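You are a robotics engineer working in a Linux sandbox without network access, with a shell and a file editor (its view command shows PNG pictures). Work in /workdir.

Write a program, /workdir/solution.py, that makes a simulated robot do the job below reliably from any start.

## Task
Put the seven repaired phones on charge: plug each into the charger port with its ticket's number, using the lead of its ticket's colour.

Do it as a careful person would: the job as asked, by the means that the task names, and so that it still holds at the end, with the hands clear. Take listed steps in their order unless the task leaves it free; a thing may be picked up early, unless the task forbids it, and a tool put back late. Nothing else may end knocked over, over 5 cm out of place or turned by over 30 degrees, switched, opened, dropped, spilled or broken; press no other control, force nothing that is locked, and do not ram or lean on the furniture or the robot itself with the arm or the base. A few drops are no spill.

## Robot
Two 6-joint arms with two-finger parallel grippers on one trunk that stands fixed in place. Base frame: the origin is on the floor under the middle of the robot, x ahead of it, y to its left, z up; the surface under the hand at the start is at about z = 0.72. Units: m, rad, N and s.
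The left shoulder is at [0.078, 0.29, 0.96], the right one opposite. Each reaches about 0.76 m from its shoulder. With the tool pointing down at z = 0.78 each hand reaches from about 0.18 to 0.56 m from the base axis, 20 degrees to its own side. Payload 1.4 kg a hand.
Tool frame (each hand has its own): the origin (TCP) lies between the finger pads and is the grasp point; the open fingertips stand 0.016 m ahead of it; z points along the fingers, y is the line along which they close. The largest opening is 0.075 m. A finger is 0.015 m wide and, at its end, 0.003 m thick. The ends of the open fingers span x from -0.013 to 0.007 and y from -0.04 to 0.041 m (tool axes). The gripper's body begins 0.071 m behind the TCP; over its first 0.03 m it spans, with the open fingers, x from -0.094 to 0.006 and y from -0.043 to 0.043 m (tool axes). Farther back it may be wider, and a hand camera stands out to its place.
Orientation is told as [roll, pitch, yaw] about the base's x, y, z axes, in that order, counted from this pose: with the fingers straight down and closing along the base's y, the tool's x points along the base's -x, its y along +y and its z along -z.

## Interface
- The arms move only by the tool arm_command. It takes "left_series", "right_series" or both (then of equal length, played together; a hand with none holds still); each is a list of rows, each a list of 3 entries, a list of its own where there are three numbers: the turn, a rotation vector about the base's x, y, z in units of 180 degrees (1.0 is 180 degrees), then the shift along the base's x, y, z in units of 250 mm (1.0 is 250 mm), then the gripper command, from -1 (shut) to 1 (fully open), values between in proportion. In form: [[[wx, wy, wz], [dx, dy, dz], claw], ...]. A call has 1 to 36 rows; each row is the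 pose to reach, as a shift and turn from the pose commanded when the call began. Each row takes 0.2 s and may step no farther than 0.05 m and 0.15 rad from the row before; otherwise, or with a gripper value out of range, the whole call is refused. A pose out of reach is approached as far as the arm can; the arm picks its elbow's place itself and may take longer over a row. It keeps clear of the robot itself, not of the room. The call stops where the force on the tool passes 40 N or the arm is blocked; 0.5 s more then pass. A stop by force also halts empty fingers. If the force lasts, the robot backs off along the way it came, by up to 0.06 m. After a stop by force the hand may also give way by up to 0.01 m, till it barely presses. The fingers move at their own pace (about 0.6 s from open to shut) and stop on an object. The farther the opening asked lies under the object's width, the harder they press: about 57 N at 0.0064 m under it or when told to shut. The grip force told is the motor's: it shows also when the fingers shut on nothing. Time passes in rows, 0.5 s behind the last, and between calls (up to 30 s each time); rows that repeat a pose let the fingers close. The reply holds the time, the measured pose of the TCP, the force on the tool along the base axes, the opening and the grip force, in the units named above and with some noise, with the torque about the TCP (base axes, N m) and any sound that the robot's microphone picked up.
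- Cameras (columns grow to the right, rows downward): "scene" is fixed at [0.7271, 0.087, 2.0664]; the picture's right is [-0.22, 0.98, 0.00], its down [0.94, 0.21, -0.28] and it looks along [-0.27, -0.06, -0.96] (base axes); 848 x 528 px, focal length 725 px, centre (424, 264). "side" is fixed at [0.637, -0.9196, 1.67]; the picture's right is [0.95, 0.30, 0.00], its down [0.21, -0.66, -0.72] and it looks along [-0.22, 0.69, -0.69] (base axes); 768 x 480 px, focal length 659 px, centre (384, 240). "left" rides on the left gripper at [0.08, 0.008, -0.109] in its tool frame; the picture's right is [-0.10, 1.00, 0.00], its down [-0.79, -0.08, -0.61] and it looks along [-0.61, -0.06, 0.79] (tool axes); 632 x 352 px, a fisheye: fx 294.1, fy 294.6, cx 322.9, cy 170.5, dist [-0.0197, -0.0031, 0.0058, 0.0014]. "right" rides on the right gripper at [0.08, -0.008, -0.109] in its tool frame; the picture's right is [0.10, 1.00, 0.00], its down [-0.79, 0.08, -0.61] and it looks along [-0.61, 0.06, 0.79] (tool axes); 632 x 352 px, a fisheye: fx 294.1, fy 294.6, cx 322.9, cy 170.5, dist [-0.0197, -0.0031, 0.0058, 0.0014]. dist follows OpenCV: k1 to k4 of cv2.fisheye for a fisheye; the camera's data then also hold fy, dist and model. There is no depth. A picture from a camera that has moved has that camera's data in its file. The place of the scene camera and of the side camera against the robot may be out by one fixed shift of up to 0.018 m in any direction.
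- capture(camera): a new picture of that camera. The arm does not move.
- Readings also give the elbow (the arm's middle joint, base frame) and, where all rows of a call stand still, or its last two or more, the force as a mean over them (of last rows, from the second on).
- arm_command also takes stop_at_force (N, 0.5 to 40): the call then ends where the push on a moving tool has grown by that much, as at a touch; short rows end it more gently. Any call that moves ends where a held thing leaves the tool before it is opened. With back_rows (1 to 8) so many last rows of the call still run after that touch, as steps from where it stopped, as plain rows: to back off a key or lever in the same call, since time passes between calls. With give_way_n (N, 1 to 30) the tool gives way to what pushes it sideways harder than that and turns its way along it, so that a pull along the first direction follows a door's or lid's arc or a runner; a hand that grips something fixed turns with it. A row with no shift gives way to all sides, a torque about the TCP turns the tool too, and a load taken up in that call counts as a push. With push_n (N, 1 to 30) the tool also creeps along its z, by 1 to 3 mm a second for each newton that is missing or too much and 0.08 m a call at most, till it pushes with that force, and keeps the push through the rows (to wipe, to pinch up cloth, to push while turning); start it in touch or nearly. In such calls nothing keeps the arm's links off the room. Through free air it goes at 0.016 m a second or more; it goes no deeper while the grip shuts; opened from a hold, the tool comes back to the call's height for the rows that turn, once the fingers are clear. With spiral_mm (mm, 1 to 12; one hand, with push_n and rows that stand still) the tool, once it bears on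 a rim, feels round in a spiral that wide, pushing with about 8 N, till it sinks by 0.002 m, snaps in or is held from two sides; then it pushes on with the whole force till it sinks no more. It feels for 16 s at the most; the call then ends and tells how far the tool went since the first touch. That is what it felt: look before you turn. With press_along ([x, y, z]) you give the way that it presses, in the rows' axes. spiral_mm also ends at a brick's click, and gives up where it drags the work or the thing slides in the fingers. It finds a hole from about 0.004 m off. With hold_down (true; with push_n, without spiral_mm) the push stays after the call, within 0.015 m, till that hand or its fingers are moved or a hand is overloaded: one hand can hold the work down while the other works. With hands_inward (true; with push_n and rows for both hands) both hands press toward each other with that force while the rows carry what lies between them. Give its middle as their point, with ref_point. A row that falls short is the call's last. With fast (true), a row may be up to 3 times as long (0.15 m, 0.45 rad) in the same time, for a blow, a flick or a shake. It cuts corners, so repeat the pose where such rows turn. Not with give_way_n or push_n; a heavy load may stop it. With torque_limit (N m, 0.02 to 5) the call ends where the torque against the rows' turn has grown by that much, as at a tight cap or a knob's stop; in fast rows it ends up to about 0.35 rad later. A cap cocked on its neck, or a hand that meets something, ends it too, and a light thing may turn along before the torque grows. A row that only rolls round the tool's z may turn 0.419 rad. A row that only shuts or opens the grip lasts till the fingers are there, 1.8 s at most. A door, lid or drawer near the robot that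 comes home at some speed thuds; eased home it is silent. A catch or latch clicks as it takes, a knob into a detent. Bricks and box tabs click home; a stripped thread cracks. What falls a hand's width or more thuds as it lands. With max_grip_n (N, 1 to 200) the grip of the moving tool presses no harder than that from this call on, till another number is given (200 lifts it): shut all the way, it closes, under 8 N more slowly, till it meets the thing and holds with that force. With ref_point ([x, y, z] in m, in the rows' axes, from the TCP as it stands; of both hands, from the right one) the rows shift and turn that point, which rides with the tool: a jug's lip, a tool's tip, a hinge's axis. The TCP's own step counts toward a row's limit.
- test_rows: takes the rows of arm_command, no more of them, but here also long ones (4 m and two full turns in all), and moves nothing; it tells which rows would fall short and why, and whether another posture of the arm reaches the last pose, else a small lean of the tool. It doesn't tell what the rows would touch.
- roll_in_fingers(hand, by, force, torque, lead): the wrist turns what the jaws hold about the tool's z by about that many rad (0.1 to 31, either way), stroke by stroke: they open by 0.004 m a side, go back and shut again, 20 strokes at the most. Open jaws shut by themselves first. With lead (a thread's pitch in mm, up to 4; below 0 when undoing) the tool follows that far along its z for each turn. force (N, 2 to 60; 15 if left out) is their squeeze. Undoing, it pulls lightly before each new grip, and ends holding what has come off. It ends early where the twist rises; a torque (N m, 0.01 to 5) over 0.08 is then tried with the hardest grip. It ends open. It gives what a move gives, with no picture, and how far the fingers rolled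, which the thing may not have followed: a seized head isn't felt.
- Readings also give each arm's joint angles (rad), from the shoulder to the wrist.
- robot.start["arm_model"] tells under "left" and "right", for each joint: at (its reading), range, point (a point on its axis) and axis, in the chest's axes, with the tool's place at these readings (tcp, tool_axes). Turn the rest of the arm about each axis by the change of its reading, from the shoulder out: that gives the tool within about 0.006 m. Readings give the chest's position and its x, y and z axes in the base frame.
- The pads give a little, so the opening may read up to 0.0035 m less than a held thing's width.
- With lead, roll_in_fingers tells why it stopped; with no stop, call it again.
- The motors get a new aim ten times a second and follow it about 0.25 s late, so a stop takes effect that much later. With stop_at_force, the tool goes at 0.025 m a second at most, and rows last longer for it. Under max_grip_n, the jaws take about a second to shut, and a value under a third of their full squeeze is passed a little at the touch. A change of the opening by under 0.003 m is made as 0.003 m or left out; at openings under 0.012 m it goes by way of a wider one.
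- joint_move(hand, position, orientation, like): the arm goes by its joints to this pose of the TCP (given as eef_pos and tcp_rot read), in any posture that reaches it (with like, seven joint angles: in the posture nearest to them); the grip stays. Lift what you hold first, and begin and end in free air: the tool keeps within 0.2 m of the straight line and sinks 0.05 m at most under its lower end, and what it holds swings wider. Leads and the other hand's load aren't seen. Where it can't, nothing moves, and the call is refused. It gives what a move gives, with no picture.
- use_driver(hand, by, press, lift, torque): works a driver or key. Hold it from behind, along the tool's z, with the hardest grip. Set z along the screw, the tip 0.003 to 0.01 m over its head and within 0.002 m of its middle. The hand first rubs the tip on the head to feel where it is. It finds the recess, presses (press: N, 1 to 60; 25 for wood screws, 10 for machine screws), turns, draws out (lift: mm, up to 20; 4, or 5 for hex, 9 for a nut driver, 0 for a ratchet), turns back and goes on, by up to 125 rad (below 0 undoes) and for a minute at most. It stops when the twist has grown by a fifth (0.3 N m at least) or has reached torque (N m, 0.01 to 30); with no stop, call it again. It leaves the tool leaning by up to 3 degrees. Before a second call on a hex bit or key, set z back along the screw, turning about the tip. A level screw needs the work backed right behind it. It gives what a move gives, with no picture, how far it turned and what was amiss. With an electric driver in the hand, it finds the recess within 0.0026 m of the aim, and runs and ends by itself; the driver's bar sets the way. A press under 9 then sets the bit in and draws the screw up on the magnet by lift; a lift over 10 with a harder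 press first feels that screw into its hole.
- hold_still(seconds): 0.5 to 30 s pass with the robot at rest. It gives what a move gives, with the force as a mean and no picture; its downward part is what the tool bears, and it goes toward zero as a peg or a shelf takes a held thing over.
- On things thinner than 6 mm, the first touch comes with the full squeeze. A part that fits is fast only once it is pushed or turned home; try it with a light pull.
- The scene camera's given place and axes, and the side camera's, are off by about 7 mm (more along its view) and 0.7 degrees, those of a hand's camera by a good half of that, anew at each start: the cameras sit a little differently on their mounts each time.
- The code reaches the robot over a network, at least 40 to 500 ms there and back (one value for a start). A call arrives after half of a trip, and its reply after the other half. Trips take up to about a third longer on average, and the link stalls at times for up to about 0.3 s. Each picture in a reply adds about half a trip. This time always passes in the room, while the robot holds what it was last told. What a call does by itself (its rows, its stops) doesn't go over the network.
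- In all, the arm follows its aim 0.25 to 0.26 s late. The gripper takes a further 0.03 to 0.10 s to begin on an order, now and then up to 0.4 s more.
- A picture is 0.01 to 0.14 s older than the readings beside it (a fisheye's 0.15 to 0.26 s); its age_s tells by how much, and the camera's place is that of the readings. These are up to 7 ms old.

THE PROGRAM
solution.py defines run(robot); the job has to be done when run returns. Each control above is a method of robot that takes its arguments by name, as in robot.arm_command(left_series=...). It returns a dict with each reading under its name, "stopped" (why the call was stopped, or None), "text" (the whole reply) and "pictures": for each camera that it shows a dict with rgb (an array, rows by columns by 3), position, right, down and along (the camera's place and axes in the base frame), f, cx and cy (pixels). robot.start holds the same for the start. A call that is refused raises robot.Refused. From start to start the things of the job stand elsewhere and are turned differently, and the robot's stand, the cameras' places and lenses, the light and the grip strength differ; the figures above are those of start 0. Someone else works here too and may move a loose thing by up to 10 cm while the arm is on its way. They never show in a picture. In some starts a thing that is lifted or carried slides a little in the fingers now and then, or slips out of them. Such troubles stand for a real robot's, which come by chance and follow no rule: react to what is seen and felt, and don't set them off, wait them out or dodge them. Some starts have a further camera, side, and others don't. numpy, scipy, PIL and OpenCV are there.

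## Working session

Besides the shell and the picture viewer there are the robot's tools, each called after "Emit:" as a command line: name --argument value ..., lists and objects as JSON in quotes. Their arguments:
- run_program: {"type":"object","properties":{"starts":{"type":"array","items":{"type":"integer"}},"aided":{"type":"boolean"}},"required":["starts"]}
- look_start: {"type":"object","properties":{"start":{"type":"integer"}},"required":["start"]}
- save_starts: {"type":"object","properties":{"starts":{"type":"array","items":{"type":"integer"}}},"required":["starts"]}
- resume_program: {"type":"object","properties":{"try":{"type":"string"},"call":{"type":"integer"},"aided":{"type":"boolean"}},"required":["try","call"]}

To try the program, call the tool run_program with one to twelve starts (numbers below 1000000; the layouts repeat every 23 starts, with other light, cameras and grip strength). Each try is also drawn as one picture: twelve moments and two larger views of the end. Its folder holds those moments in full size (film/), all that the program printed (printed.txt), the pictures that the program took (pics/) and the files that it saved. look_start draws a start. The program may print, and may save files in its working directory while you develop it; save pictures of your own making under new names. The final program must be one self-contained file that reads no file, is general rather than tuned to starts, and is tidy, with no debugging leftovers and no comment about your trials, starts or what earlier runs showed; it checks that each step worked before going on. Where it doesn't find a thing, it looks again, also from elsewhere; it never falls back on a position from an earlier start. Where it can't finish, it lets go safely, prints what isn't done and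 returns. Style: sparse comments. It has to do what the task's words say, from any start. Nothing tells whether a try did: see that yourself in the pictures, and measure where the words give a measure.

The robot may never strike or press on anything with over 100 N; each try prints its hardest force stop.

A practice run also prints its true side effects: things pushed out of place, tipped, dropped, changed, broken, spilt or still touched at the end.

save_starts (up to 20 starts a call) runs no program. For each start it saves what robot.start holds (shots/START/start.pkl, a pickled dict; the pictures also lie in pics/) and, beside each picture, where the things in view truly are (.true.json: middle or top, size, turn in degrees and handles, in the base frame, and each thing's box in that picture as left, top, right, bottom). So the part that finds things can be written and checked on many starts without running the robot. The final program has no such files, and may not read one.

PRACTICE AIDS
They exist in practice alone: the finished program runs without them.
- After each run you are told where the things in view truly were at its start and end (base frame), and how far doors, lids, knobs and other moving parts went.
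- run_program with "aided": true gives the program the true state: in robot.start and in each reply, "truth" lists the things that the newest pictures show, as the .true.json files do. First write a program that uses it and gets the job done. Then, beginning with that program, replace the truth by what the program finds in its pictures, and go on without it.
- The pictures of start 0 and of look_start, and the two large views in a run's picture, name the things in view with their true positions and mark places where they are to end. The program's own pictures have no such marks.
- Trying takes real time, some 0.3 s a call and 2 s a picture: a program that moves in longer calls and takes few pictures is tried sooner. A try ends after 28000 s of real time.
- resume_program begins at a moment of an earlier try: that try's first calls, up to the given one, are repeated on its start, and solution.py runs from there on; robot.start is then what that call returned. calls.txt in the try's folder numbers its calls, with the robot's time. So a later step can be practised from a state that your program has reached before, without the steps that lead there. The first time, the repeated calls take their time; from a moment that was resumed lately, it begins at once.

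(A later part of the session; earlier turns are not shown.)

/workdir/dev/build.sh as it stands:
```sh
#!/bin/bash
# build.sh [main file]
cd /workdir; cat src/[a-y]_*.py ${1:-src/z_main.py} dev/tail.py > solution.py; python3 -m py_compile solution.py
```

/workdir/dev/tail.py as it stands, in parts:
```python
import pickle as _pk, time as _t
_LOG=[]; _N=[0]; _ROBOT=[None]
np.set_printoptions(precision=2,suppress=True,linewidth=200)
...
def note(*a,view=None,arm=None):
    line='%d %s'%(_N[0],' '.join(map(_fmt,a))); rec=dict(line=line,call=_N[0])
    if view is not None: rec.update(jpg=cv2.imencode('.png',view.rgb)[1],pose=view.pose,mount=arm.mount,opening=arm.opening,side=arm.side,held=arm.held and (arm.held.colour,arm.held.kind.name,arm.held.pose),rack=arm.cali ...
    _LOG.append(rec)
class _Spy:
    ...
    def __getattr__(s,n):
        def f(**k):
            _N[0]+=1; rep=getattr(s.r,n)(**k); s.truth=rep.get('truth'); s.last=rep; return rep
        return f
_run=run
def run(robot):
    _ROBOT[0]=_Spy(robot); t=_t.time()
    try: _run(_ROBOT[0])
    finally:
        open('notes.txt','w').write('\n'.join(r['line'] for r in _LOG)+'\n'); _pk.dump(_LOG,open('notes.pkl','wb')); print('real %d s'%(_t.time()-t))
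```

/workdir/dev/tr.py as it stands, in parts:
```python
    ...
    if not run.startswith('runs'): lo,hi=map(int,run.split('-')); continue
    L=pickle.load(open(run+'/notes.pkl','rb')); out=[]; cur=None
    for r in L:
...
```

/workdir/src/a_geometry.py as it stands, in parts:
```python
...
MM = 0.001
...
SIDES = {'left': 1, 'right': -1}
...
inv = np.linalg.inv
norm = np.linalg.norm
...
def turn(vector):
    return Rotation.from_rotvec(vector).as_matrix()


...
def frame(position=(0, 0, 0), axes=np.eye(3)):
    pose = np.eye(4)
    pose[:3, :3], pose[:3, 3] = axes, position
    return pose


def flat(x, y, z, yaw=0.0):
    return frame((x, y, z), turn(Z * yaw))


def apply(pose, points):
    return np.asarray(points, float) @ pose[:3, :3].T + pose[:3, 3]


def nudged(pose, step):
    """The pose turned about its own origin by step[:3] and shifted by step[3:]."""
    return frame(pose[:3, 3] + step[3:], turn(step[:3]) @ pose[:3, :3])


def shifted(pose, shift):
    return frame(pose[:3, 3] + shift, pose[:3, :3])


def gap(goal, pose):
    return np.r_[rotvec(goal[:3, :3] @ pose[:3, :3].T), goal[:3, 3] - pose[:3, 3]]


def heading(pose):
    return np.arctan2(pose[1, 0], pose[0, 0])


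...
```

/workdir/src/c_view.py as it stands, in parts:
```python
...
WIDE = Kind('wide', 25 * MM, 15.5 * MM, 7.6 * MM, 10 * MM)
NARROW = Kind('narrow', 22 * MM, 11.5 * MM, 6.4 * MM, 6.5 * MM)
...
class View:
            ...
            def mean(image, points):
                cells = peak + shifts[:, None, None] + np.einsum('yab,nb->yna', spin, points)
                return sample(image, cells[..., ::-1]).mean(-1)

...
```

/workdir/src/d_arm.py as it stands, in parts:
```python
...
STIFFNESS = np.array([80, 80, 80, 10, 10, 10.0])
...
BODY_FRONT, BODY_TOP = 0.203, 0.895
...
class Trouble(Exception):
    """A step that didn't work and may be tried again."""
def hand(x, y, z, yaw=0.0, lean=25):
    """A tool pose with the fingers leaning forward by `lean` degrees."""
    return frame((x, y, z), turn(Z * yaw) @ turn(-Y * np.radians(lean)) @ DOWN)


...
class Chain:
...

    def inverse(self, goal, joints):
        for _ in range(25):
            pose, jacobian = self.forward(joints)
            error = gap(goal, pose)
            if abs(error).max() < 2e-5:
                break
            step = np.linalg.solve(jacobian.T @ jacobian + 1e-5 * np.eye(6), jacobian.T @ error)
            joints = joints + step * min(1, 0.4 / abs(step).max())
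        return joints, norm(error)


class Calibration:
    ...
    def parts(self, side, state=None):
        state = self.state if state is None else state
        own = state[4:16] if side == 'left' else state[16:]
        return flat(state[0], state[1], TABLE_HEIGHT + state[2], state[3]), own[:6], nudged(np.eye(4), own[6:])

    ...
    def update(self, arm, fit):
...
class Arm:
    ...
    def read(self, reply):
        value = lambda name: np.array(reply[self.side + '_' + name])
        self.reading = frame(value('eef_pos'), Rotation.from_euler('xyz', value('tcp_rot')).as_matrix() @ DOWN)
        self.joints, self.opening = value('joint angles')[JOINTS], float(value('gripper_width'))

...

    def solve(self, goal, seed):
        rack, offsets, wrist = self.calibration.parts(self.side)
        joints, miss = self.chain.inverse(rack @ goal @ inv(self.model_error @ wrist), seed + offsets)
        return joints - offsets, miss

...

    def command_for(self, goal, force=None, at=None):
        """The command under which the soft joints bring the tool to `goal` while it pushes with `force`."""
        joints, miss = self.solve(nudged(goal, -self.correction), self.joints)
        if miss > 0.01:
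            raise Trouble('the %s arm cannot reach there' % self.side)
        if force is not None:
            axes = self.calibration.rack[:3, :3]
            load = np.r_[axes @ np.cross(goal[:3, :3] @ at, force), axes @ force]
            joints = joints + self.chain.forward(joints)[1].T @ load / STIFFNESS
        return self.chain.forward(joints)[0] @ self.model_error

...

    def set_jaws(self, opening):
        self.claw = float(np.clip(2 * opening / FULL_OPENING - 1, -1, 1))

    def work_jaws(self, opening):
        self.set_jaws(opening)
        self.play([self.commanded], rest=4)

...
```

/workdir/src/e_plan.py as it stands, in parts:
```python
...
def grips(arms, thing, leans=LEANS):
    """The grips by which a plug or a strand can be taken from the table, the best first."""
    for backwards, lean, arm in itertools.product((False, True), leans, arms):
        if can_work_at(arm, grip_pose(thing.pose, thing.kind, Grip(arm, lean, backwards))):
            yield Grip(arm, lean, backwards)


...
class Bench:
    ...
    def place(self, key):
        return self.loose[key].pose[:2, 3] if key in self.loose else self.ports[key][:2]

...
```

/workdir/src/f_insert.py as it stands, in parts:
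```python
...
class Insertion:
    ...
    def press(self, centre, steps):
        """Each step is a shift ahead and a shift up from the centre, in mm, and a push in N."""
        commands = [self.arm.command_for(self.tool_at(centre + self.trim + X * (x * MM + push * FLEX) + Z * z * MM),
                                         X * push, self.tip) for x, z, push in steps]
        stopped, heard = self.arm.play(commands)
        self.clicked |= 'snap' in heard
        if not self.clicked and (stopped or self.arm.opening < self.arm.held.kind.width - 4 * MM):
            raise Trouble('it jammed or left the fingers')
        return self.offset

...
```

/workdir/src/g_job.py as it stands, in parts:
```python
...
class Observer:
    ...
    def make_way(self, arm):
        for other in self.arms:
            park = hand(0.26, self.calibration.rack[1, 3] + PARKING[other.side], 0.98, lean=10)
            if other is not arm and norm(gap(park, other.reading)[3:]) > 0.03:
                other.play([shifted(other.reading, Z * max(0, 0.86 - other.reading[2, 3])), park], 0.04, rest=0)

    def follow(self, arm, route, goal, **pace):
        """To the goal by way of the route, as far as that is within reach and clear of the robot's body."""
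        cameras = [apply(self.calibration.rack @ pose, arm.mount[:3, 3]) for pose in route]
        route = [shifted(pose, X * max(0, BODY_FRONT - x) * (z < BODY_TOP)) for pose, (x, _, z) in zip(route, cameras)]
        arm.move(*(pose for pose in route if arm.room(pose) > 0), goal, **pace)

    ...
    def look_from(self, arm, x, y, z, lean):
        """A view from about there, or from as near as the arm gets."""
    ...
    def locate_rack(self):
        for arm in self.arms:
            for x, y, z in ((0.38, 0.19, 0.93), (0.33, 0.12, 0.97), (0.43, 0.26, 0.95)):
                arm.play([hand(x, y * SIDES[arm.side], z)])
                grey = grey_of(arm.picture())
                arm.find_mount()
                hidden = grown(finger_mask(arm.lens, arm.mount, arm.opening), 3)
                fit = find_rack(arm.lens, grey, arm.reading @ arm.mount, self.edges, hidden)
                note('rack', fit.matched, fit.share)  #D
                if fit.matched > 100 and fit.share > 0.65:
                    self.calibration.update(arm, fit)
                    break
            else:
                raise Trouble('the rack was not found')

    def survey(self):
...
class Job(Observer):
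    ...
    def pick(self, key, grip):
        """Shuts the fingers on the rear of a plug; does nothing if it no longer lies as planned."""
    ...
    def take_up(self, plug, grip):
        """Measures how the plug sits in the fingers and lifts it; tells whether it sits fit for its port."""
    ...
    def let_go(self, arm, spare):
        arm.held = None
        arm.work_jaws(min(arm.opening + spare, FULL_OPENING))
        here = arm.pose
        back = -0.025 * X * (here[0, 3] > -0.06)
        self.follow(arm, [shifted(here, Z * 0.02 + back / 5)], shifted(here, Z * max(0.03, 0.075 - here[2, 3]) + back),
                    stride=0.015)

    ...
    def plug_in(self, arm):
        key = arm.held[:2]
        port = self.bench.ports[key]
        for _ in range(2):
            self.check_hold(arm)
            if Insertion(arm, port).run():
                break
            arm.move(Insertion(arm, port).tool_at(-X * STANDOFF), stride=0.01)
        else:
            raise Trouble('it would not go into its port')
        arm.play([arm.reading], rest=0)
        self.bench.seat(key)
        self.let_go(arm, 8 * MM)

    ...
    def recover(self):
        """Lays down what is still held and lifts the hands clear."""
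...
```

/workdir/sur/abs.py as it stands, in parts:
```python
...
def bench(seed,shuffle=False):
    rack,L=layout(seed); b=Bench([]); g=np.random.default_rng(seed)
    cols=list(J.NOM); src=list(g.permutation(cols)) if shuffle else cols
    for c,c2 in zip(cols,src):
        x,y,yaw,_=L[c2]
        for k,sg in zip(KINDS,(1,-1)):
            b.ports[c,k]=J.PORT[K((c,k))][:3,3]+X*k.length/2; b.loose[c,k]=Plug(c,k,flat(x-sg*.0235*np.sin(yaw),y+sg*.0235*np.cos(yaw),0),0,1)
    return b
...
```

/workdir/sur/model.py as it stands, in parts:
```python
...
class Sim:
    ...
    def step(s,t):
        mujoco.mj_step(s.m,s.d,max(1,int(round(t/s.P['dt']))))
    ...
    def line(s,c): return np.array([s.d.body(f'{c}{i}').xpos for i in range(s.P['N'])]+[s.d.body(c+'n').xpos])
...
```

View /workdir/v/a.png

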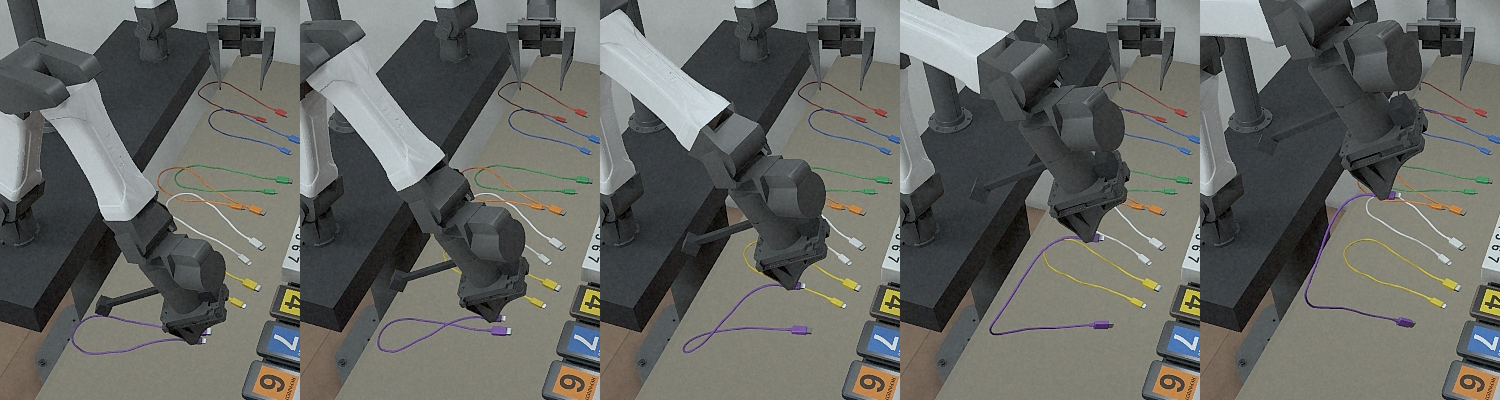

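```bash
cd /workdir; cp -r src src_v2; python3 - <<'E'
import re
p='src/d_arm.py'; s=open(p).read()
a=s.index('    def solve(self, goal, seed):'); b=s.index('    def set_jaws')
s=s[:a]+'''    def solve(self, goal):
        """The joint angles for a pose, and how far in rad they stay from their ends; below 0 if it's out of reach."""
        rack, offsets, wrist = self.calibration.parts(self.side)
        joints, miss = self.chain.inverse(rack @ nudged(goal, -self.correction) @ inv(self.model_error @ wrist))
        return joints - offsets, -1.0 if miss > 1e-3 else self.chain.room(joints - offsets)

    def can_reach(self, goal, margin=0.05):
        """Whether the joints allow the pose, clear of the robot's body and of the other, parked hand."""
        camera = apply(self.calibration.rack @ goal, self.mount[:3, 3])
        inward = SIDES[self.side] * (goal[1, 3] - self.range[self.side == 'right'])
        return (camera[0] > BODY_FRONT or camera[2] > BODY_TOP) and inward > 0 and self.solve(goal)[1] > margin

    def aim_for(self, goal, force=None, at=None):
        """The aim under which the soft joints bring the tool to `goal` while it pushes with `force`."""
        joints, room = self.solve(goal)
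        if room < -0.1:
            raise Trouble('the %s arm cannot reach there' % self.side)
        if force is not None:
            axes = self.calibration.rack[:3, :3]
            load = np.r_[axes @ np.cross(goal[:3, :3] @ at, force), axes @ force]
            joints = joints + self.chain.forward(joints)[1].T @ load / STIFFNESS
        return joints

    def play(self, aims, stride=0.03, rest=2, ease=1):
        """Goes through joint angles, smoothed over `ease` rows; tells whether it was stopped, and what was heard."""
        error, forward = self.model_error, lambda joints: self.chain.forward(joints)[0]
        path = [self.chain.inverse(self.commanded @ inv(error), self.joints)[0]]
        for aim in aims:
            probes = [forward(joints) for joints in np.linspace(path[-1], aim, 5)]
            longest = max(max(norm(step[3:]) / stride, norm(step[:3]) / 0.12) for step in map(gap, probes[1:], probes))
            path += list(np.linspace(path[-1], aim, int(4 * longest) + 2)[1:])
        path = path[:1] * (ease - 1) + path[1:] + path[-1:] * (rest + ease - 1)
        path, heard = [forward(np.mean(path[k:k + ease], 0)) @ error for k in range(len(path) - ease + 1)], ''
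        while path:
            steps = [gap(pose, self.commanded) for pose in path[:36]]
            rows = [[list(step[:3] / np.pi), list(step[3:] / 0.25), self.claw] for step in steps]
            reply = self.robot.arm_command(**{self.side + '_series': rows})
            self.read(reply)
            heard += ' '.join(line for line in reply['text'].splitlines() if line.startswith('heard'))
            if reply['stopped'] or 'out of reach' in reply['text']:
                self.commanded = self.reading
                note('STOP', self.side, str(reply['stopped'])[:150], [line[:160] for line in reply['text'].splitlines() if 'reach' in line])  #D
                return True, heard
            self.commanded, path = path[:36][-1], path[36:]
        if heard: note(heard)  #D
        return False, heard

    def move(self, *goals, **pace):
        stopped, _ = self.play([self.aim_for(goal) for goal in goals], **pace)
        if stopped:
            raise Trouble('the %s arm was stopped on its way' % self.side)
        self.commanded = nudged(self.commanded, 0.5 * gap(self.reading, self.commanded))

'''+s[b:]
s=s.replace("self.play([self.commanded], rest=4)","self.play([], rest=5)")
s=s.replace('''    def inverse(self, goal, joints):
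''','''    def room(self, joints):
        return min((joints - self.limits[:, 0]).min(), (self.limits[:, 1] - joints).min(), joints[2] - 0.35)

    def inverse(self, goal, joints=None):
        joints = self.home if joints is None else joints
''')
open(p,'w').write(s)
p='src/f_insert.py'; s=open(p).read()
s=s.replace("commands = [self.arm.command_for(","aims = [self.arm.aim_for(").replace("self.arm.play(commands)","self.arm.play(aims)").replace("                                         X * push","                                 X * push")
open(p,'w').write(s)
p='src/g_job.py'; s=open(p).read()
s=s.replace("command_for","aim_for").replace("arm.room(pose) > 0","arm.solve(pose)[1] > 0")
s=s.replace("other.play([shifted(other.reading, Z * max(0, 0.86 - other.reading[2, 3])), park], 0.04, rest=0)","way = shifted(other.reading, Z * max(0, 0.86 - other.reading[2, 3])), park\n                other.play([other.chain.inverse(pose)[0] for pose in way], 0.04, rest=0)")
s=s.replace("arm.play([hand(x, y * SIDES[arm.side], z)])","arm.play([arm.chain.inverse(hand(x, y * SIDES[arm.side], z))[0]])")
s=s.replace("arm.play([arm.reading], rest=0)","arm.play([arm.joints], rest=0)")
open(p,'w').write(s)
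p='dev/tail.py'; s=open(p).read()
s=s.replace("            _N[0]+=1; rep","            if _N[0]>=_CAP: raise SystemError('call cap')\n            _N[0]+=1; rep").replace("_LOG=[];","_CAP=750; _LOG=[];")
s=s.replace("    try: _run(_ROBOT[0])\n","    try: _run(_ROBOT[0])\n    except SystemError as e: print(e)\n")
open(p,'w').write(s)
E
cat > dev/x4.py <<'E'

def pitched(x, y, z, yaw, pitch):
    return frame((x, y, z), turn(Z * yaw) @ turn(-Y * np.radians(pitch)))


def aloft(arm, x, y, z, yaw, pitch):
    for ahead in (0, 0.03, 0.06, 0.09):
        for more in (0, 10, -10, 20, -20, 30):
            tool = pitched(x + ahead, y, z, yaw, pitch + more) @ inv(arm.held.pose)
            if arm.can_reach(tool):
                return tool


def run(robot):
    job = Job(robot)
    job.locate_rack(); job.survey()
    def shots(tag, arm, cams=('scene',)):
        for c in cams:
            rep = robot.capture(camera=c)
        held = (arm.pose @ arm.held.pose) if arm.held else np.eye(4)
        note('shot', tag, held[:3, 3], np.degrees(np.arcsin(held[2, 0])))
        _LOG[-1].update(truth=rep.get('truth'), rack=job.calibration.rack, tag=tag, held=held)
    shots('init', job.arms[0])
    for colour, kind in (('purple', NARROW), ('red', NARROW), ('green', NARROW), ('yellow', WIDE), ('white', NARROW)):
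        key = colour, kind
        try:
            plug = None
            for _ in range(3):
                y = job.bench.place(key)[1] + job.calibration.rack[1, 3]
                grip = next(grips(job.arms if y > 0 else job.arms[::-1], job.bench.loose[key]))
                plug = plug or job.pick(key, grip)
            arm = grip.arm
            note('== lead', colour, kind.name, arm.side, grip.lean)
            job.take_up(plug, grip)
            here = arm.pose @ arm.held.pose
            yaw, side = heading(here), 1 if kind is NARROW else -1
            x0, y0 = here[:2, 3]
            x1, y1 = here[:2, 3] - 0.06 * here[:2, 0]
            route = [aloft(arm, x0 + s * (x1 - x0), y0 + s * (y1 - y0), 0.05 + s * 0.43, yaw * (1 - s), 60 * s) for s in np.linspace(0, 1, 7)[1:]]
            arm.move(*(r for r in route if r is not None), ease=6)
            shots('top ' + colour, arm, ('side', 'scene'))
            lane = y0 + side * 0.047
            way = [(0.03, 0, 0.48, 60), (0.03, 0, 0.42, 55)], [(-0.05, 0, 0.33, 45)], [(-0.07, -0.02, 0.22, 25)], [(-0.04, -0.04, 0.11, 8), (0, -0.047, 0.04, 0)]
            for k, part in enumerate(way):
                route = [aloft(arm, -0.09 + dx, lane + side * dy, z, 0, pitch) for dx, dy, z, pitch in part]
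                arm.move(*(r for r in route if r is not None), ease=6, stride=0.02)
                shots('lay%d ' % k + colour, arm, ('side',))
            spot = flat(-0.09, y0, kind.height / 2)
            arm.play([arm.aim_for(spot @ inv(arm.held.pose))], stride=0.008)
            job.bench.loose[key] = arm.held._replace(pose=spot)
            job.let_go(arm, 14 * MM)
            job.look_from(arm, -0.17, y0, 0.17, 10)
            shots('end ' + colour, arm)
        except (Trouble, StopIteration, TypeError) as trouble:
            note('!!', colour, trouble)
            job.recover()
E
dev/build.sh dev/x4.py
```

```text
(no output)
```

Emit:
run_program --starts '[0,1,2,3]' --aided true

```text
start 0: the program ran to its end; ended at 239 s after 127 calls; force stops 0; side effects: none; picture: runs/018_start0/film.png
truly, at the start (base frame, m): green lead middle [0.288, 0.076, 0.723]; wide green plug middle [0.422, 0.114, 0.724], turned -84.0 degrees; narrow green plug middle [0.404, 0.071, 0.723], turned -79.0 degrees; red lead middle [0.22, 0.374, 0.722]; wide red plug middle [0.358, 0.35, 0.724], turned -112.0 degrees; narrow red plug middle [0.318, 0.309, 0.724], turned -98.0 degrees; white lead middle [0.3, -0.048, 0.723]; wide white plug middle [0.419, -0.081, 0.724], turned -115.0 degrees; narrow white plug middle [0.407, -0.126, 0.723], turned -119.0 degrees; purple lead middle [0.265, -0.359, 0.722]; wide purple plug middle [0.383, -0.308, 0.724], turned -77.0 degrees; narrow purple plug middle [0.394, -0.355, 0.723], turned -77.0 degrees; yellow lead middle [0.309, -0.175, 0.722]; wide yellow plug middle [0.438, -0.183, 0.724], turned -104.0 degrees; narrow yellow plug middle [0.426, -0.229, 0.723], turned -104.0 degrees; blue lead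 middle [0.286, 0.268, 0.723]
truly, at the end (base frame, m): green lead middle [0.275, 0.004, 0.724]; wide green plug middle [0.341, 0.106, 0.724], turned -37.0 degrees; narrow green plug middle [0.4, 0.064, 0.724], turned -63.0 degrees; red lead middle [0.22, 0.374, 0.722]; wide red plug middle [0.358, 0.35, 0.724], turned -112.0 degrees; narrow red plug middle [0.318, 0.309, 0.724], turned -98.0 degrees; white lead middle [0.257, -0.115, 0.723]; wide white plug middle [0.362, -0.089, 0.724], turned -95.0 degrees; narrow white plug middle [0.4, -0.116, 0.723], turned -89.0 degrees; purple lead middle [0.257, -0.345, 0.722]; wide purple plug middle [0.364, -0.302, 0.724], turned -87.0 degrees; narrow purple plug middle [0.4, -0.36, 0.723], turned -90.0 degrees; yellow lead middle [0.257, -0.172, 0.722]; wide yellow plug middle [0.401, -0.176, 0.724], turned -92.0 degrees; narrow yellow plug middle [0.361, -0.199, 0.723], turned -87.0 degrees; blue lead middle [0.286, 0.268, 0.723]
real 272 s

start 1: the program ran to its end; ended at 277 s after 131 calls; force stops 0; side effects: none; picture: runs/018_start1/film.png
truly, at the start (base frame, m): green lead middle [0.2, 0.175, 0.722]; wide green plug middle [0.321, 0.22, 0.724], turned -80.0 degrees; narrow green plug middle [0.327, 0.178, 0.724], turned -74.0 degrees; red lead middle [0.153, 0.412, 0.721]; wide red plug middle [0.277, 0.448, 0.724], turned -84.0 degrees; narrow red plug middle [0.281, 0.4, 0.723], turned -84.0 degrees; white lead middle [0.224, -0.042, 0.722]; wide white plug middle [0.351, -0.021, 0.724], turned -91.0 degrees; narrow white plug middle [0.35, -0.069, 0.723], turned -91.0 degrees; purple lead middle [0.186, -0.318, 0.722]; wide purple plug middle [0.284, -0.235, 0.724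], turned -61.0 degrees; narrow purple plug middle [0.308, -0.277, 0.723], turned -61.0 degrees; yellow lead middle [0.242, -0.166, 0.722]; wide yellow plug middle [0.371, -0.168, 0.724], turned -102.0 degrees; narrow yellow plug middle [0.361, -0.215, 0.723], turned -102.0 degrees; blue lead middle [0.256, 0.3, 0.722]
truly, at the end (base frame, m): green lead middle [0.228, 0.197, 0.726]; wide green plug middle [0.323, 0.236, 0.724], turned 126.0 degrees; narrow green plug middle [0.359, 0.252, 0.725], turned 109.0 degrees; red lead middle [0.213, 0.362, 0.723]; wide red plug middle [0.283, 0.468, 0.724], turned -52.0 degrees; narrow red plug middle [0.353, 0.394, 0.723], turned -76.0 degrees; white lead middle [0.22, -0.103, 0.724]; wide white plug middle [0.314, -0.018, 0.724], turned -57.0 degrees; narrow white plug middle [0.351, -0.071, 0.723], turned -76.0 degrees; purple lead middle [0.233, -0.34, 0.722]; wide purple plug middle [0.289, -0.226, 0.724], turned -37.0 degrees; narrow purple plug middle [0.365, -0.287, 0.723], turned -69.0 degrees; yellow lead middle [0.219, -0.144, 0.722]; wide yellow plug middle [0.351, -0.168, 0.724], turned -99.0 degrees; narrow yellow plug middle [0.325, -0.202, 0.723], turned -105.0 degrees; blue lead middle [0.256, 0.3, 0.722]
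real 304 s

start 2: the program ran to its end; ended at 320 s after 146 calls; force stops 0; side effects: none; picture: runs/018_start2/film.png
truly, at the start (base frame, m): green lead middle [0.339, 0.097, 0.723]; wide green plug middle [0.447, 0.168, 0.724], turned -68.0 degrees; narrow green plug middle [0.465, 0.123, 0.723], turned -67.0 degrees; red lead middle [0.317, 0.309, 0.722]; wide red plug middle [0.421, 0.385, 0.724], turned -65.0 degrees; narrow red plug middle [0.442, 0.342, 0.723], turned -66.0 degrees; white lead middle [0.352, -0.051, 0.723]; wide white plug middle [0.472, -0.067, 0.724], turned -110.0 degrees; narrow white plug middle [0.472, -0.116, 0.723], turned -111.0 degrees; purple lead middle [0.373, -0.338, 0.722]; wide purple plug middle [0.49, -0.284, 0.724], turned -76.0 degrees; narrow purple plug middle [0.502, -0.331, 0.723], turned -76.0 degrees; yellow lead middle [0.368, -0.213, 0.722]; wide yellow plug middle [0.488, -0.166, 0.724], turned -79.0 degrees; narrow yellow plug middle [0.497, -0.214, 0.723], turned -80.0 degrees; blue lead middle [0.323, 0.277, 0.723]
truly, at the end (base frame, m): green lead middle [0.294, 0.125, 0.723]; wide green plug middle [0.379, 0.061, 0.724], turned 84.0 degrees; narrow green plug middle [0.446, 0.115, 0.723], turned 79.0 degrees; red lead middle [0.299, 0.338, 0.722]; wide red plug middle [0.393, 0.383, 0.724], turned -90.0 degrees; narrow red plug middle [0.45, 0.335, 0.723], turned -89.0 degrees; white lead middle [0.316, -0.115, 0.724]; wide white plug middle [0.427, -0.063, 0.725], turned -89.0 degrees; narrow white plug middle [0.45, -0.107, 0.723], turned -85.0 degrees; purple lead middle [0.318, -0.339, 0.722]; wide purple plug middle [0.434, -0.309, 0.724], turned -91.0 degrees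; narrow purple plug middle [0.451, -0.337, 0.723], turned -89.0 degrees; yellow lead middle [0.327, -0.165, 0.722]; wide yellow plug middle [0.453, -0.168, 0.724], turned -95.0 degrees; narrow yellow plug middle [0.45, -0.203, 0.723], turned -92.0 degrees; blue lead middle [0.318, 0.242, 0.722]
real 349 s

start 3: the program ran to its end; ended at 268 s after 149 calls; force stops 0; side effects: none; picture: runs/018_start3/film.png
truly, at the start (base frame, m): green lead middle [0.246, 0.122, 0.724]; wide green plug middle [0.379, 0.13, 0.724], turned -88.0 degrees; narrow green plug middle [0.365, 0.086, 0.723], turned -98.0 degrees; red lead middle [0.196, 0.37, 0.722]; wide red plug middle [0.323, 0.343, 0.724], turned -113.0 degrees; narrow red plug middle [0.304, 0.299, 0.723], turned -113.0 degrees; white lead middle [0.211, -0.098, 0.723]; wide white plug middle [0.343, -0.079, 0.724], turned -90.0 degrees; narrow white plug middle [0.332, -0.125, 0.723], turned -96.0 degrees; purple lead middle [0.263, -0.416, 0.722]; wide purple plug middle [0.385, -0.373, 0.724], turned -81.0 degrees; narrow purple plug middle [0.392, -0.421, 0.723], turned -81.0 degrees; yellow lead middle [0.21, -0.186, 0.723]; wide yellow plug middle [0.337, -0.19, 0.724], turned -100.0 degrees; narrow yellow plug middle [0.329, -0.237, 0.723], turned -100.0 degrees; blue lead middle [0.256, 0.146, 0.723]
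truly, at the end (base frame, m): green lead middle [0.233, 0.108, 0.725]; wide green plug middle [0.349, 0.16, 0.724], turned 106.0 degrees; narrow green plug middle [0.351, 0.09, 0.724], turned 79.0 degrees; red lead middle [0.22, 0.26, 0.722]; wide red plug middle [0.295, 0.357, 0.724], turned -54.0 degrees; narrow red plug middle [0.353, 0.304, 0.723], turned -73.0 degrees; white lead middle [0.221, -0.054, 0.724]; wide white plug middle [0.323, -0.075, 0.724], turned 87.0 degrees; narrow white plug middle [0.346, -0.115, 0.724], turned 73.0 degrees; purple lead middle [0.212, -0.429, 0.722]; wide purple plug middle [0.323, -0.397, 0.724], turned -91.0 degrees; narrow purple plug middle [0.349, -0.424, 0.723], turned -88.0 degrees; yellow lead middle [0.21, -0.185, 0.723]; wide yellow plug middle [0.34, -0.196, 0.724], turned -106.0 degrees; narrow yellow plug middle [0.307, -0.139, 0.723], turned -52.0 degrees; blue lead middle [0.268, 0.138, 0.723]
real 318 s
```

```bash
cd /workdir; grep -hE "==|!!|STOP|shot|heard" runs/018_start0/notes.txt | cut -c1-170; for k in 1 2 3; do echo; grep -hE "!!|STOP|heard" runs/018_start$k/notes.txt | cut -c1-170; done
cat > dev/shots.py <<'E'
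# shots.py out run cam tagword... : tiles the fixed-camera pictures
import sys,pickle,cv2,numpy as np,os
out,cols,cam=sys.argv[1],int(sys.argv[2]),sys.argv[3]; x0,y0,x1,y1=map(int,sys.argv[4].split(',')); sc=float(sys.argv[5]); ims=[]
for a in sys.argv[6:]:
    if a.startswith('runs'): run=a; L=pickle.load(open(run+'/notes.pkl','rb')); continue
    for r in L:
        if 'tag' in r and a in r['tag']:
            for c in (r['call'],r['call']-1):
                f='%s/pics/%03d_%s.png'%(run,c,cam)
                if os.path.exists(f):
                    im=cv2.resize((255*(cv2.imread(f)[y0:y1,x0:x1]/255)**.7).astype(np.uint8),None,fx=sc,fy=sc,interpolation=cv2.INTER_AREA)
                    cv2.putText(im,r['tag'],(3,14),0,.5,(0,255,255),1); ims.append(im); break
while len(ims)%cols: ims.append(ims[0]*0)
cv2.imwrite(out,np.vstack([np.hstack(ims[k:k+cols]) for k in range(0,len(ims),cols)]))
E
python3 dev/shots.py v/a.png 5 side 170,40,470,460 1 runs/018_start0 purple yellow
```

```text
19 shot init [0. 0. 0.]mm 0
25 == lead purple narrow right 25
30 shot top purple [-177.6 -309.5  474.2]mm 59.2
32 shot lay0 purple [ -59.  -248.3  422.6]mm 55.45
34 shot lay1 purple [-139.1 -247.8  334.1]mm 45.88
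36 shot lay2 purple [-159.3 -268.1  222.2]mm 25.36
38 shot lay3 purple [ -92.8 -296.1   39.8]mm -0.3564
44 shot end purple [0. 0. 0.]mm 0
49 !! red a lead lies in the way
57 == lead green narrow left 25
62 shot top green [-167.6  115.3  475.9]mm 59.45
64 shot lay0 green [-59.9 173.8 424.9]mm 55.66
66 shot lay1 green [-138.9  172.7  332.1]mm 45.25
68 shot lay2 green [-160.   155.1  222.6]mm 25.47
70 shot lay3 green [-92.3 127.6  39.6]mm -0.0664
76 shot end green [0. 0. 0.]mm 0
83 == lead yellow wide right 25
88 shot top yellow [-133.6  -98.3  476.9]mm 59.7
90 shot lay0 yellow [ -59.4 -161.3  422.3]mm 55.27
92 shot lay1 yellow [-138.6 -161.5  333.5]mm 45.68
94 shot lay2 yellow [-159.1 -142.8  222.5]mm 25.64
96 shot lay3 yellow [ -94.5 -115.5   38.9]mm -0.637
102 shot end yellow [0. 0. 0.]mm 0
108 == lead white narrow right 25
113 shot top white [-156.3  -22.4  478.7]mm 59.85
115 shot lay0 white [-60.   -4.9 425.6]mm 55.59
117 shot lay1 white [-137.5   -4.4  330. ]mm 45.07
119 shot lay2 white [-160.1  -24.8  221.7]mm 25.3
121 shot lay3 white [-92.9 -55.1  40.1]mm -0.1211
127 shot end white [0. 0. 0.]mm 0

28 STOP right None ["right hand out of reach, approached as far as the arm can: row 12 (row 12: the arm would meet the robot's body; short by 0.008 m and 0.017 rad)"]
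28 !! purple the right arm was stopped on its way
77 STOP right None ['right hand out of reach, approached as far as the arm can: row 11 (row 11: the arm would meet the other arm; short by 0.009 m and 0.017 rad)']
77 !! green the right arm was stopped on its way
79 STOP right None ["right hand out of reach, approached as far as the arm can: row 10 (row 10: the arm would meet the robot's body; short by 0.02 m and 0.0 rad)"]
```

View /workdir/v/a.png

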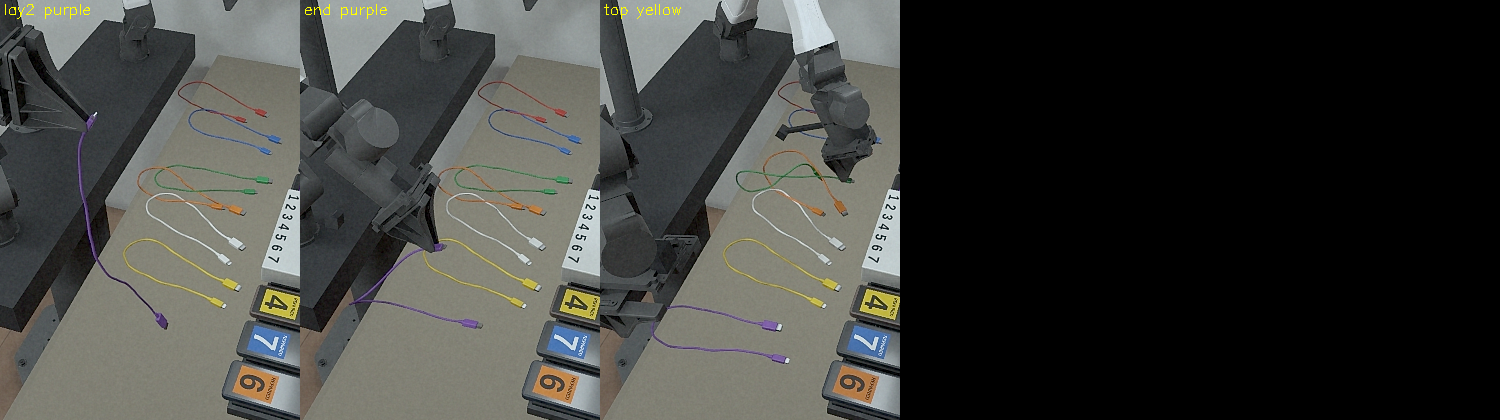

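```bash
cd /workdir; ls runs/018_start0/pics | grep -E "(side|scene).png" | tr '\n' ' '
cat > dev/shots.py <<'E'
# shots.py out cols cam x0,y0,x1,y1 scale run indices... : tiles the fixed-camera pictures by their order
import sys,glob,cv2,numpy as np,os
out,cols,cam=sys.argv[1],int(sys.argv[2]),sys.argv[3]; x0,y0,x1,y1=map(int,sys.argv[4].split(',')); sc=float(sys.argv[5]); ims=[]
for a in sys.argv[6:]:
    if a.startswith('runs'): F=sorted(glob.glob(a+'/pics/*_%s.png'%cam),key=lambda f:int(os.path.basename(f).split('_')[0])); continue
    for f in (F[slice(*[int(v) if v else None for v in a.split(':')])] if ':' in a else [F[int(a)]]):
        im=cv2.resize((255*(cv2.imread(f)[y0:y1,x0:x1]/255)**.7).astype(np.uint8),None,fx=sc,fy=sc,interpolation=cv2.INTER_AREA)
        cv2.putText(im,os.path.basename(f)[:4],(3,14),0,.5,(0,255,255),1); ims.append(im)
while len(ims)%cols: ims.append(ims[0]*0)
cv2.imwrite(out,np.vstack([np.hstack(ims[k:k+cols]) for k in range(0,len(ims),cols)]))
E
python3 dev/shots.py v/a.png 5 side 170,20,470,440 1 runs/018_start0 1:16
```

```text
000_scene.png 000_side.png 023_scene.png 036_side.png 037_scene.png 039_side.png 042_side.png 044_side.png 047_side.png 054_scene.png 075_side.png 077_scene.png 079_side.png 082_side.png 084_side.png 087_side.png 094_scene.png 107_side.png 108_scene.png 110_side.png 112_side.png 115_side.png 117_side.png 124_scene.png 135_side.png 136_scene.png 138_side.png 140_side.png 143_side.png 145_side.png 152_scene.png 
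```

View /workdir/v/a.png

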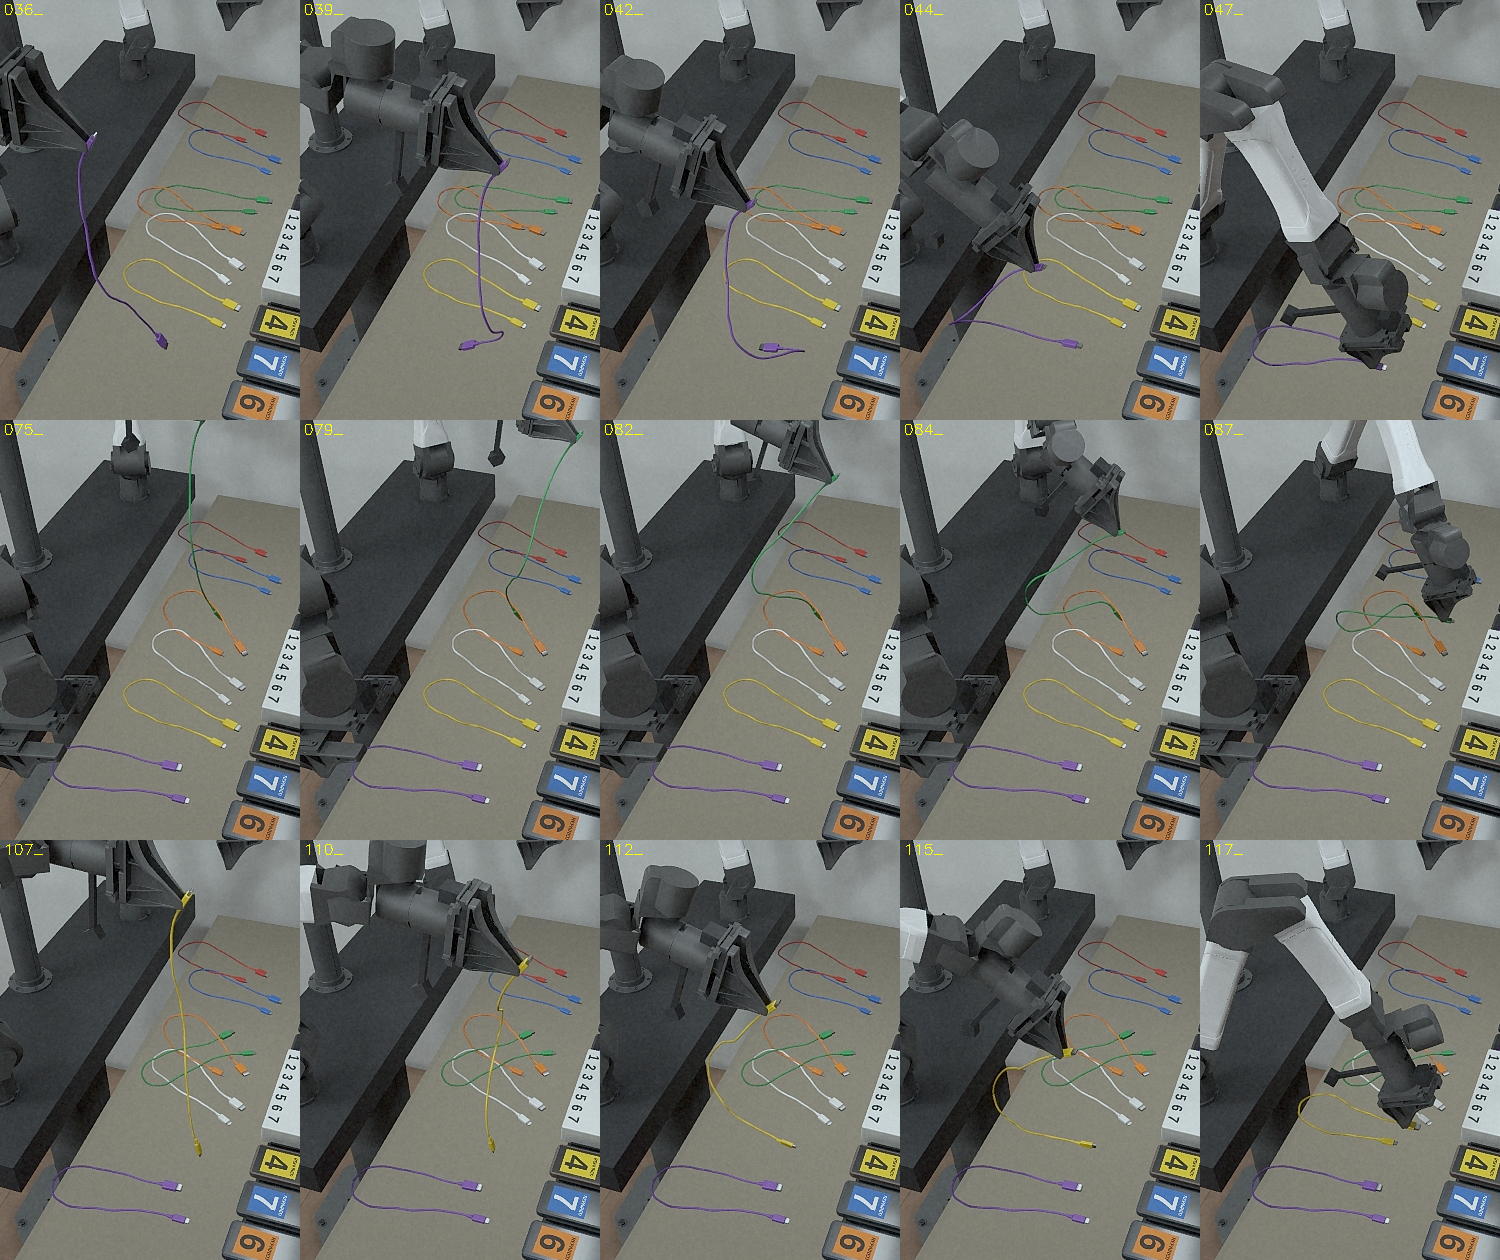

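```bash
cd /workdir; python3 dev/shots.py v/a.png 2 scene 170,100,720,400 1.3 runs/018_start1 1 -1 runs/018_start2 1 -1 runs/018_start3 1 -1; cat > dev/tt.py <<'E'
import sys,pickle,numpy as np
for run in sys.argv[1:]:
    print(run)
    for r in pickle.load(open(run+'/notes.pkl','rb')):
        if 'tag' in r and r['tag'].split()[0] in('top','end'):
            c=r['tag'].split()[1]; R=np.linalg.inv(r['rack']); o=''
            for t in r['truth']:
                if c in t['name'] and 'plug' in t['name']:
                    p=R@np.r_[t['centre'],1]; o+=' | %s %4d %4d z%d-%d yaw %d tilt %d'%(t['name'][0],p[0]*1e3,p[1]*1e3,t['foot_top_z'][0]*1e3-719.5,t['foot_top_z'][1]*1e3-719.5,(t['yaw']+180)%180-90,t['tilt'])
            print(' ',r['tag'],(r['held'][:3,3]*1e3).astype(int) if r['tag'][0]=='t' else '',o)
E
python3 dev/tt.py runs/018_start*
```

```text
runs/018_start0
  top purple [-177 -309  474]  | w -152 -249 z0-44 yaw 6 tilt 23 | n -189 -310 z459-495 yaw 0 tilt 149
  end purple   | w -133 -242 z0-8 yaw 3 tilt 90 | n  -98 -300 z0-7 yaw 0 tilt 90
  top green [-167  115  475]  | w -166  148 z-1-40 yaw 28 tilt 32 | n -176  108 z460-497 yaw 0 tilt 149
  end green   | w -153  165 z0-8 yaw 53 tilt 90 | n  -92  123 z0-9 yaw 27 tilt 86
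  top yellow [-133  -98  476]  | w -142  -97 z459-501 yaw 0 tilt 150 | n -118 -156 z0-39 yaw 1 tilt 17
  end yellow   | w  -96 -117 z0-8 yaw -2 tilt 90 | n -136 -139 z0-7 yaw 3 tilt 90
  top white [-156  -22  478]  | w -119   -9 z0-42 yaw -4 tilt 24 | n -166  -21 z461-498 yaw 1 tilt 150
  end white   | w -135  -30 z0-8 yaw -5 tilt 90 | n  -97  -58 z0-7 yaw 1 tilt 90
runs/018_start1
  top red [-201  363  485]  | w -175  422 z0-45 yaw 1 tilt 13 | n -208  367 z470-510 yaw 0 tilt 170
  end red   | w -162  429 z0-8 yaw 38 tilt 90 | n  -92  355 z0-7 yaw 14 tilt 90
  top green [-125  123  476]  | w -122  197 z-1-40 yaw 30 tilt 32 | n -138  126 z458-496 yaw 1 tilt 157
  top yellow [-152 -189  477]  | w -162 -191 z459-501 yaw 0 tilt 151 | n -135 -242 z0-39 yaw 2 tilt 18
  end yellow   | w  -96 -205 z0-8 yaw -8 tilt 90 | n -121 -239 z0-7 yaw -15 tilt 90
  top white [-174 -104  477]  | w -150  -56 z0-44 yaw 3 tilt 21 | n -184 -103 z462-499 yaw 0 tilt 150
  end white   | w -132  -55 z0-8 yaw 33 tilt 90 | n  -95 -108 z0-7 yaw 14 tilt 90
runs/018_start2
  top purple [-117 -338  476]  | w  -76 -278 z0-44 yaw 5 tilt 23 | n -110 -339 z458-495 yaw -1 tilt 150
  end purple   | w  -92 -298 z0-8 yaw -1 tilt 90 | n  -75 -326 z0-7 yaw 1 tilt 90
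  top red [-175  319  477]  | w -143  382 z0-45 yaw 2 tilt 17 | n -162  320 z463-500 yaw 0 tilt 150
  end red   | w -126  394 z0-8 yaw 0 tilt 90 | n  -69  345 z0-7 yaw 1 tilt 90
  top green [-150  102  479]  | w -158   81 z0-45 yaw -10 tilt 17 | n -138   97 z464-501 yaw 0 tilt 151
  end green   | w -158   81 z0-45 yaw -10 tilt 17 | n  -74  125 z0-7 yaw -15 tilt 90
  top yellow [-108 -165  475]  | w  -95 -170 z457-499 yaw -1 tilt 150 | n  -57 -209 z0-38 yaw 2 tilt 21
  end yellow   | w  -72 -157 z0-8 yaw -5 tilt 90 | n  -75 -192 z0-7 yaw -2 tilt 90
  top white [-148  -72  473]  | w  -81  -36 z-1-42 yaw -45 tilt 34 | n -135  -74 z458-495 yaw 0 tilt 149
  end white   | w  -96  -52 z0-10 yaw 1 tilt 86 | n  -74  -96 z0-7 yaw 5 tilt 90
runs/018_start3
  top purple [-131 -367  474]  | w  -96 -316 z0-43 yaw 6 tilt 24 | n -136 -376 z458-495 yaw -1 tilt 150
  end purple   | w -116 -338 z0-8 yaw -1 tilt 90 | n  -90 -366 z0-7 yaw 2 tilt 90
  top red [-205  391  478]  | w -155  408 z0-42 yaw 1 tilt 25 | n -205  385 z461-498 yaw 0 tilt 152
  end red   | w -134  413 z0-8 yaw 36 tilt 90 | n  -76  359 z0-7 yaw 17 tilt 90
  top green [-160  159  477]  | w  -98  201 z0-42 yaw 10 tilt 26 | n -162  147 z461-498 yaw 0 tilt 150
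  end green   | w  -82  214 z0-8 yaw 16 tilt 90 | n  -81  144 z0-7 yaw -11 tilt 90
  top yellow [-159 -117  476]  | w -158 -121 z458-501 yaw 0 tilt 150 | n -124 -187 z0-38 yaw -14 tilt 23
  end yellow   | w  -81 -137 z0-10 yaw -14 tilt 87 | n -117 -209 z0-7 yaw -56 tilt 90
  top white [-128  -91  477]  | w -101  -34 z0-44 yaw 28 tilt 22 | n -127  -90 z463-500 yaw 0 tilt 150
  end white   | w -110  -16 z0-8 yaw -3 tilt 90 | n  -88  -57 z0-7 yaw -17 tilt 89
```

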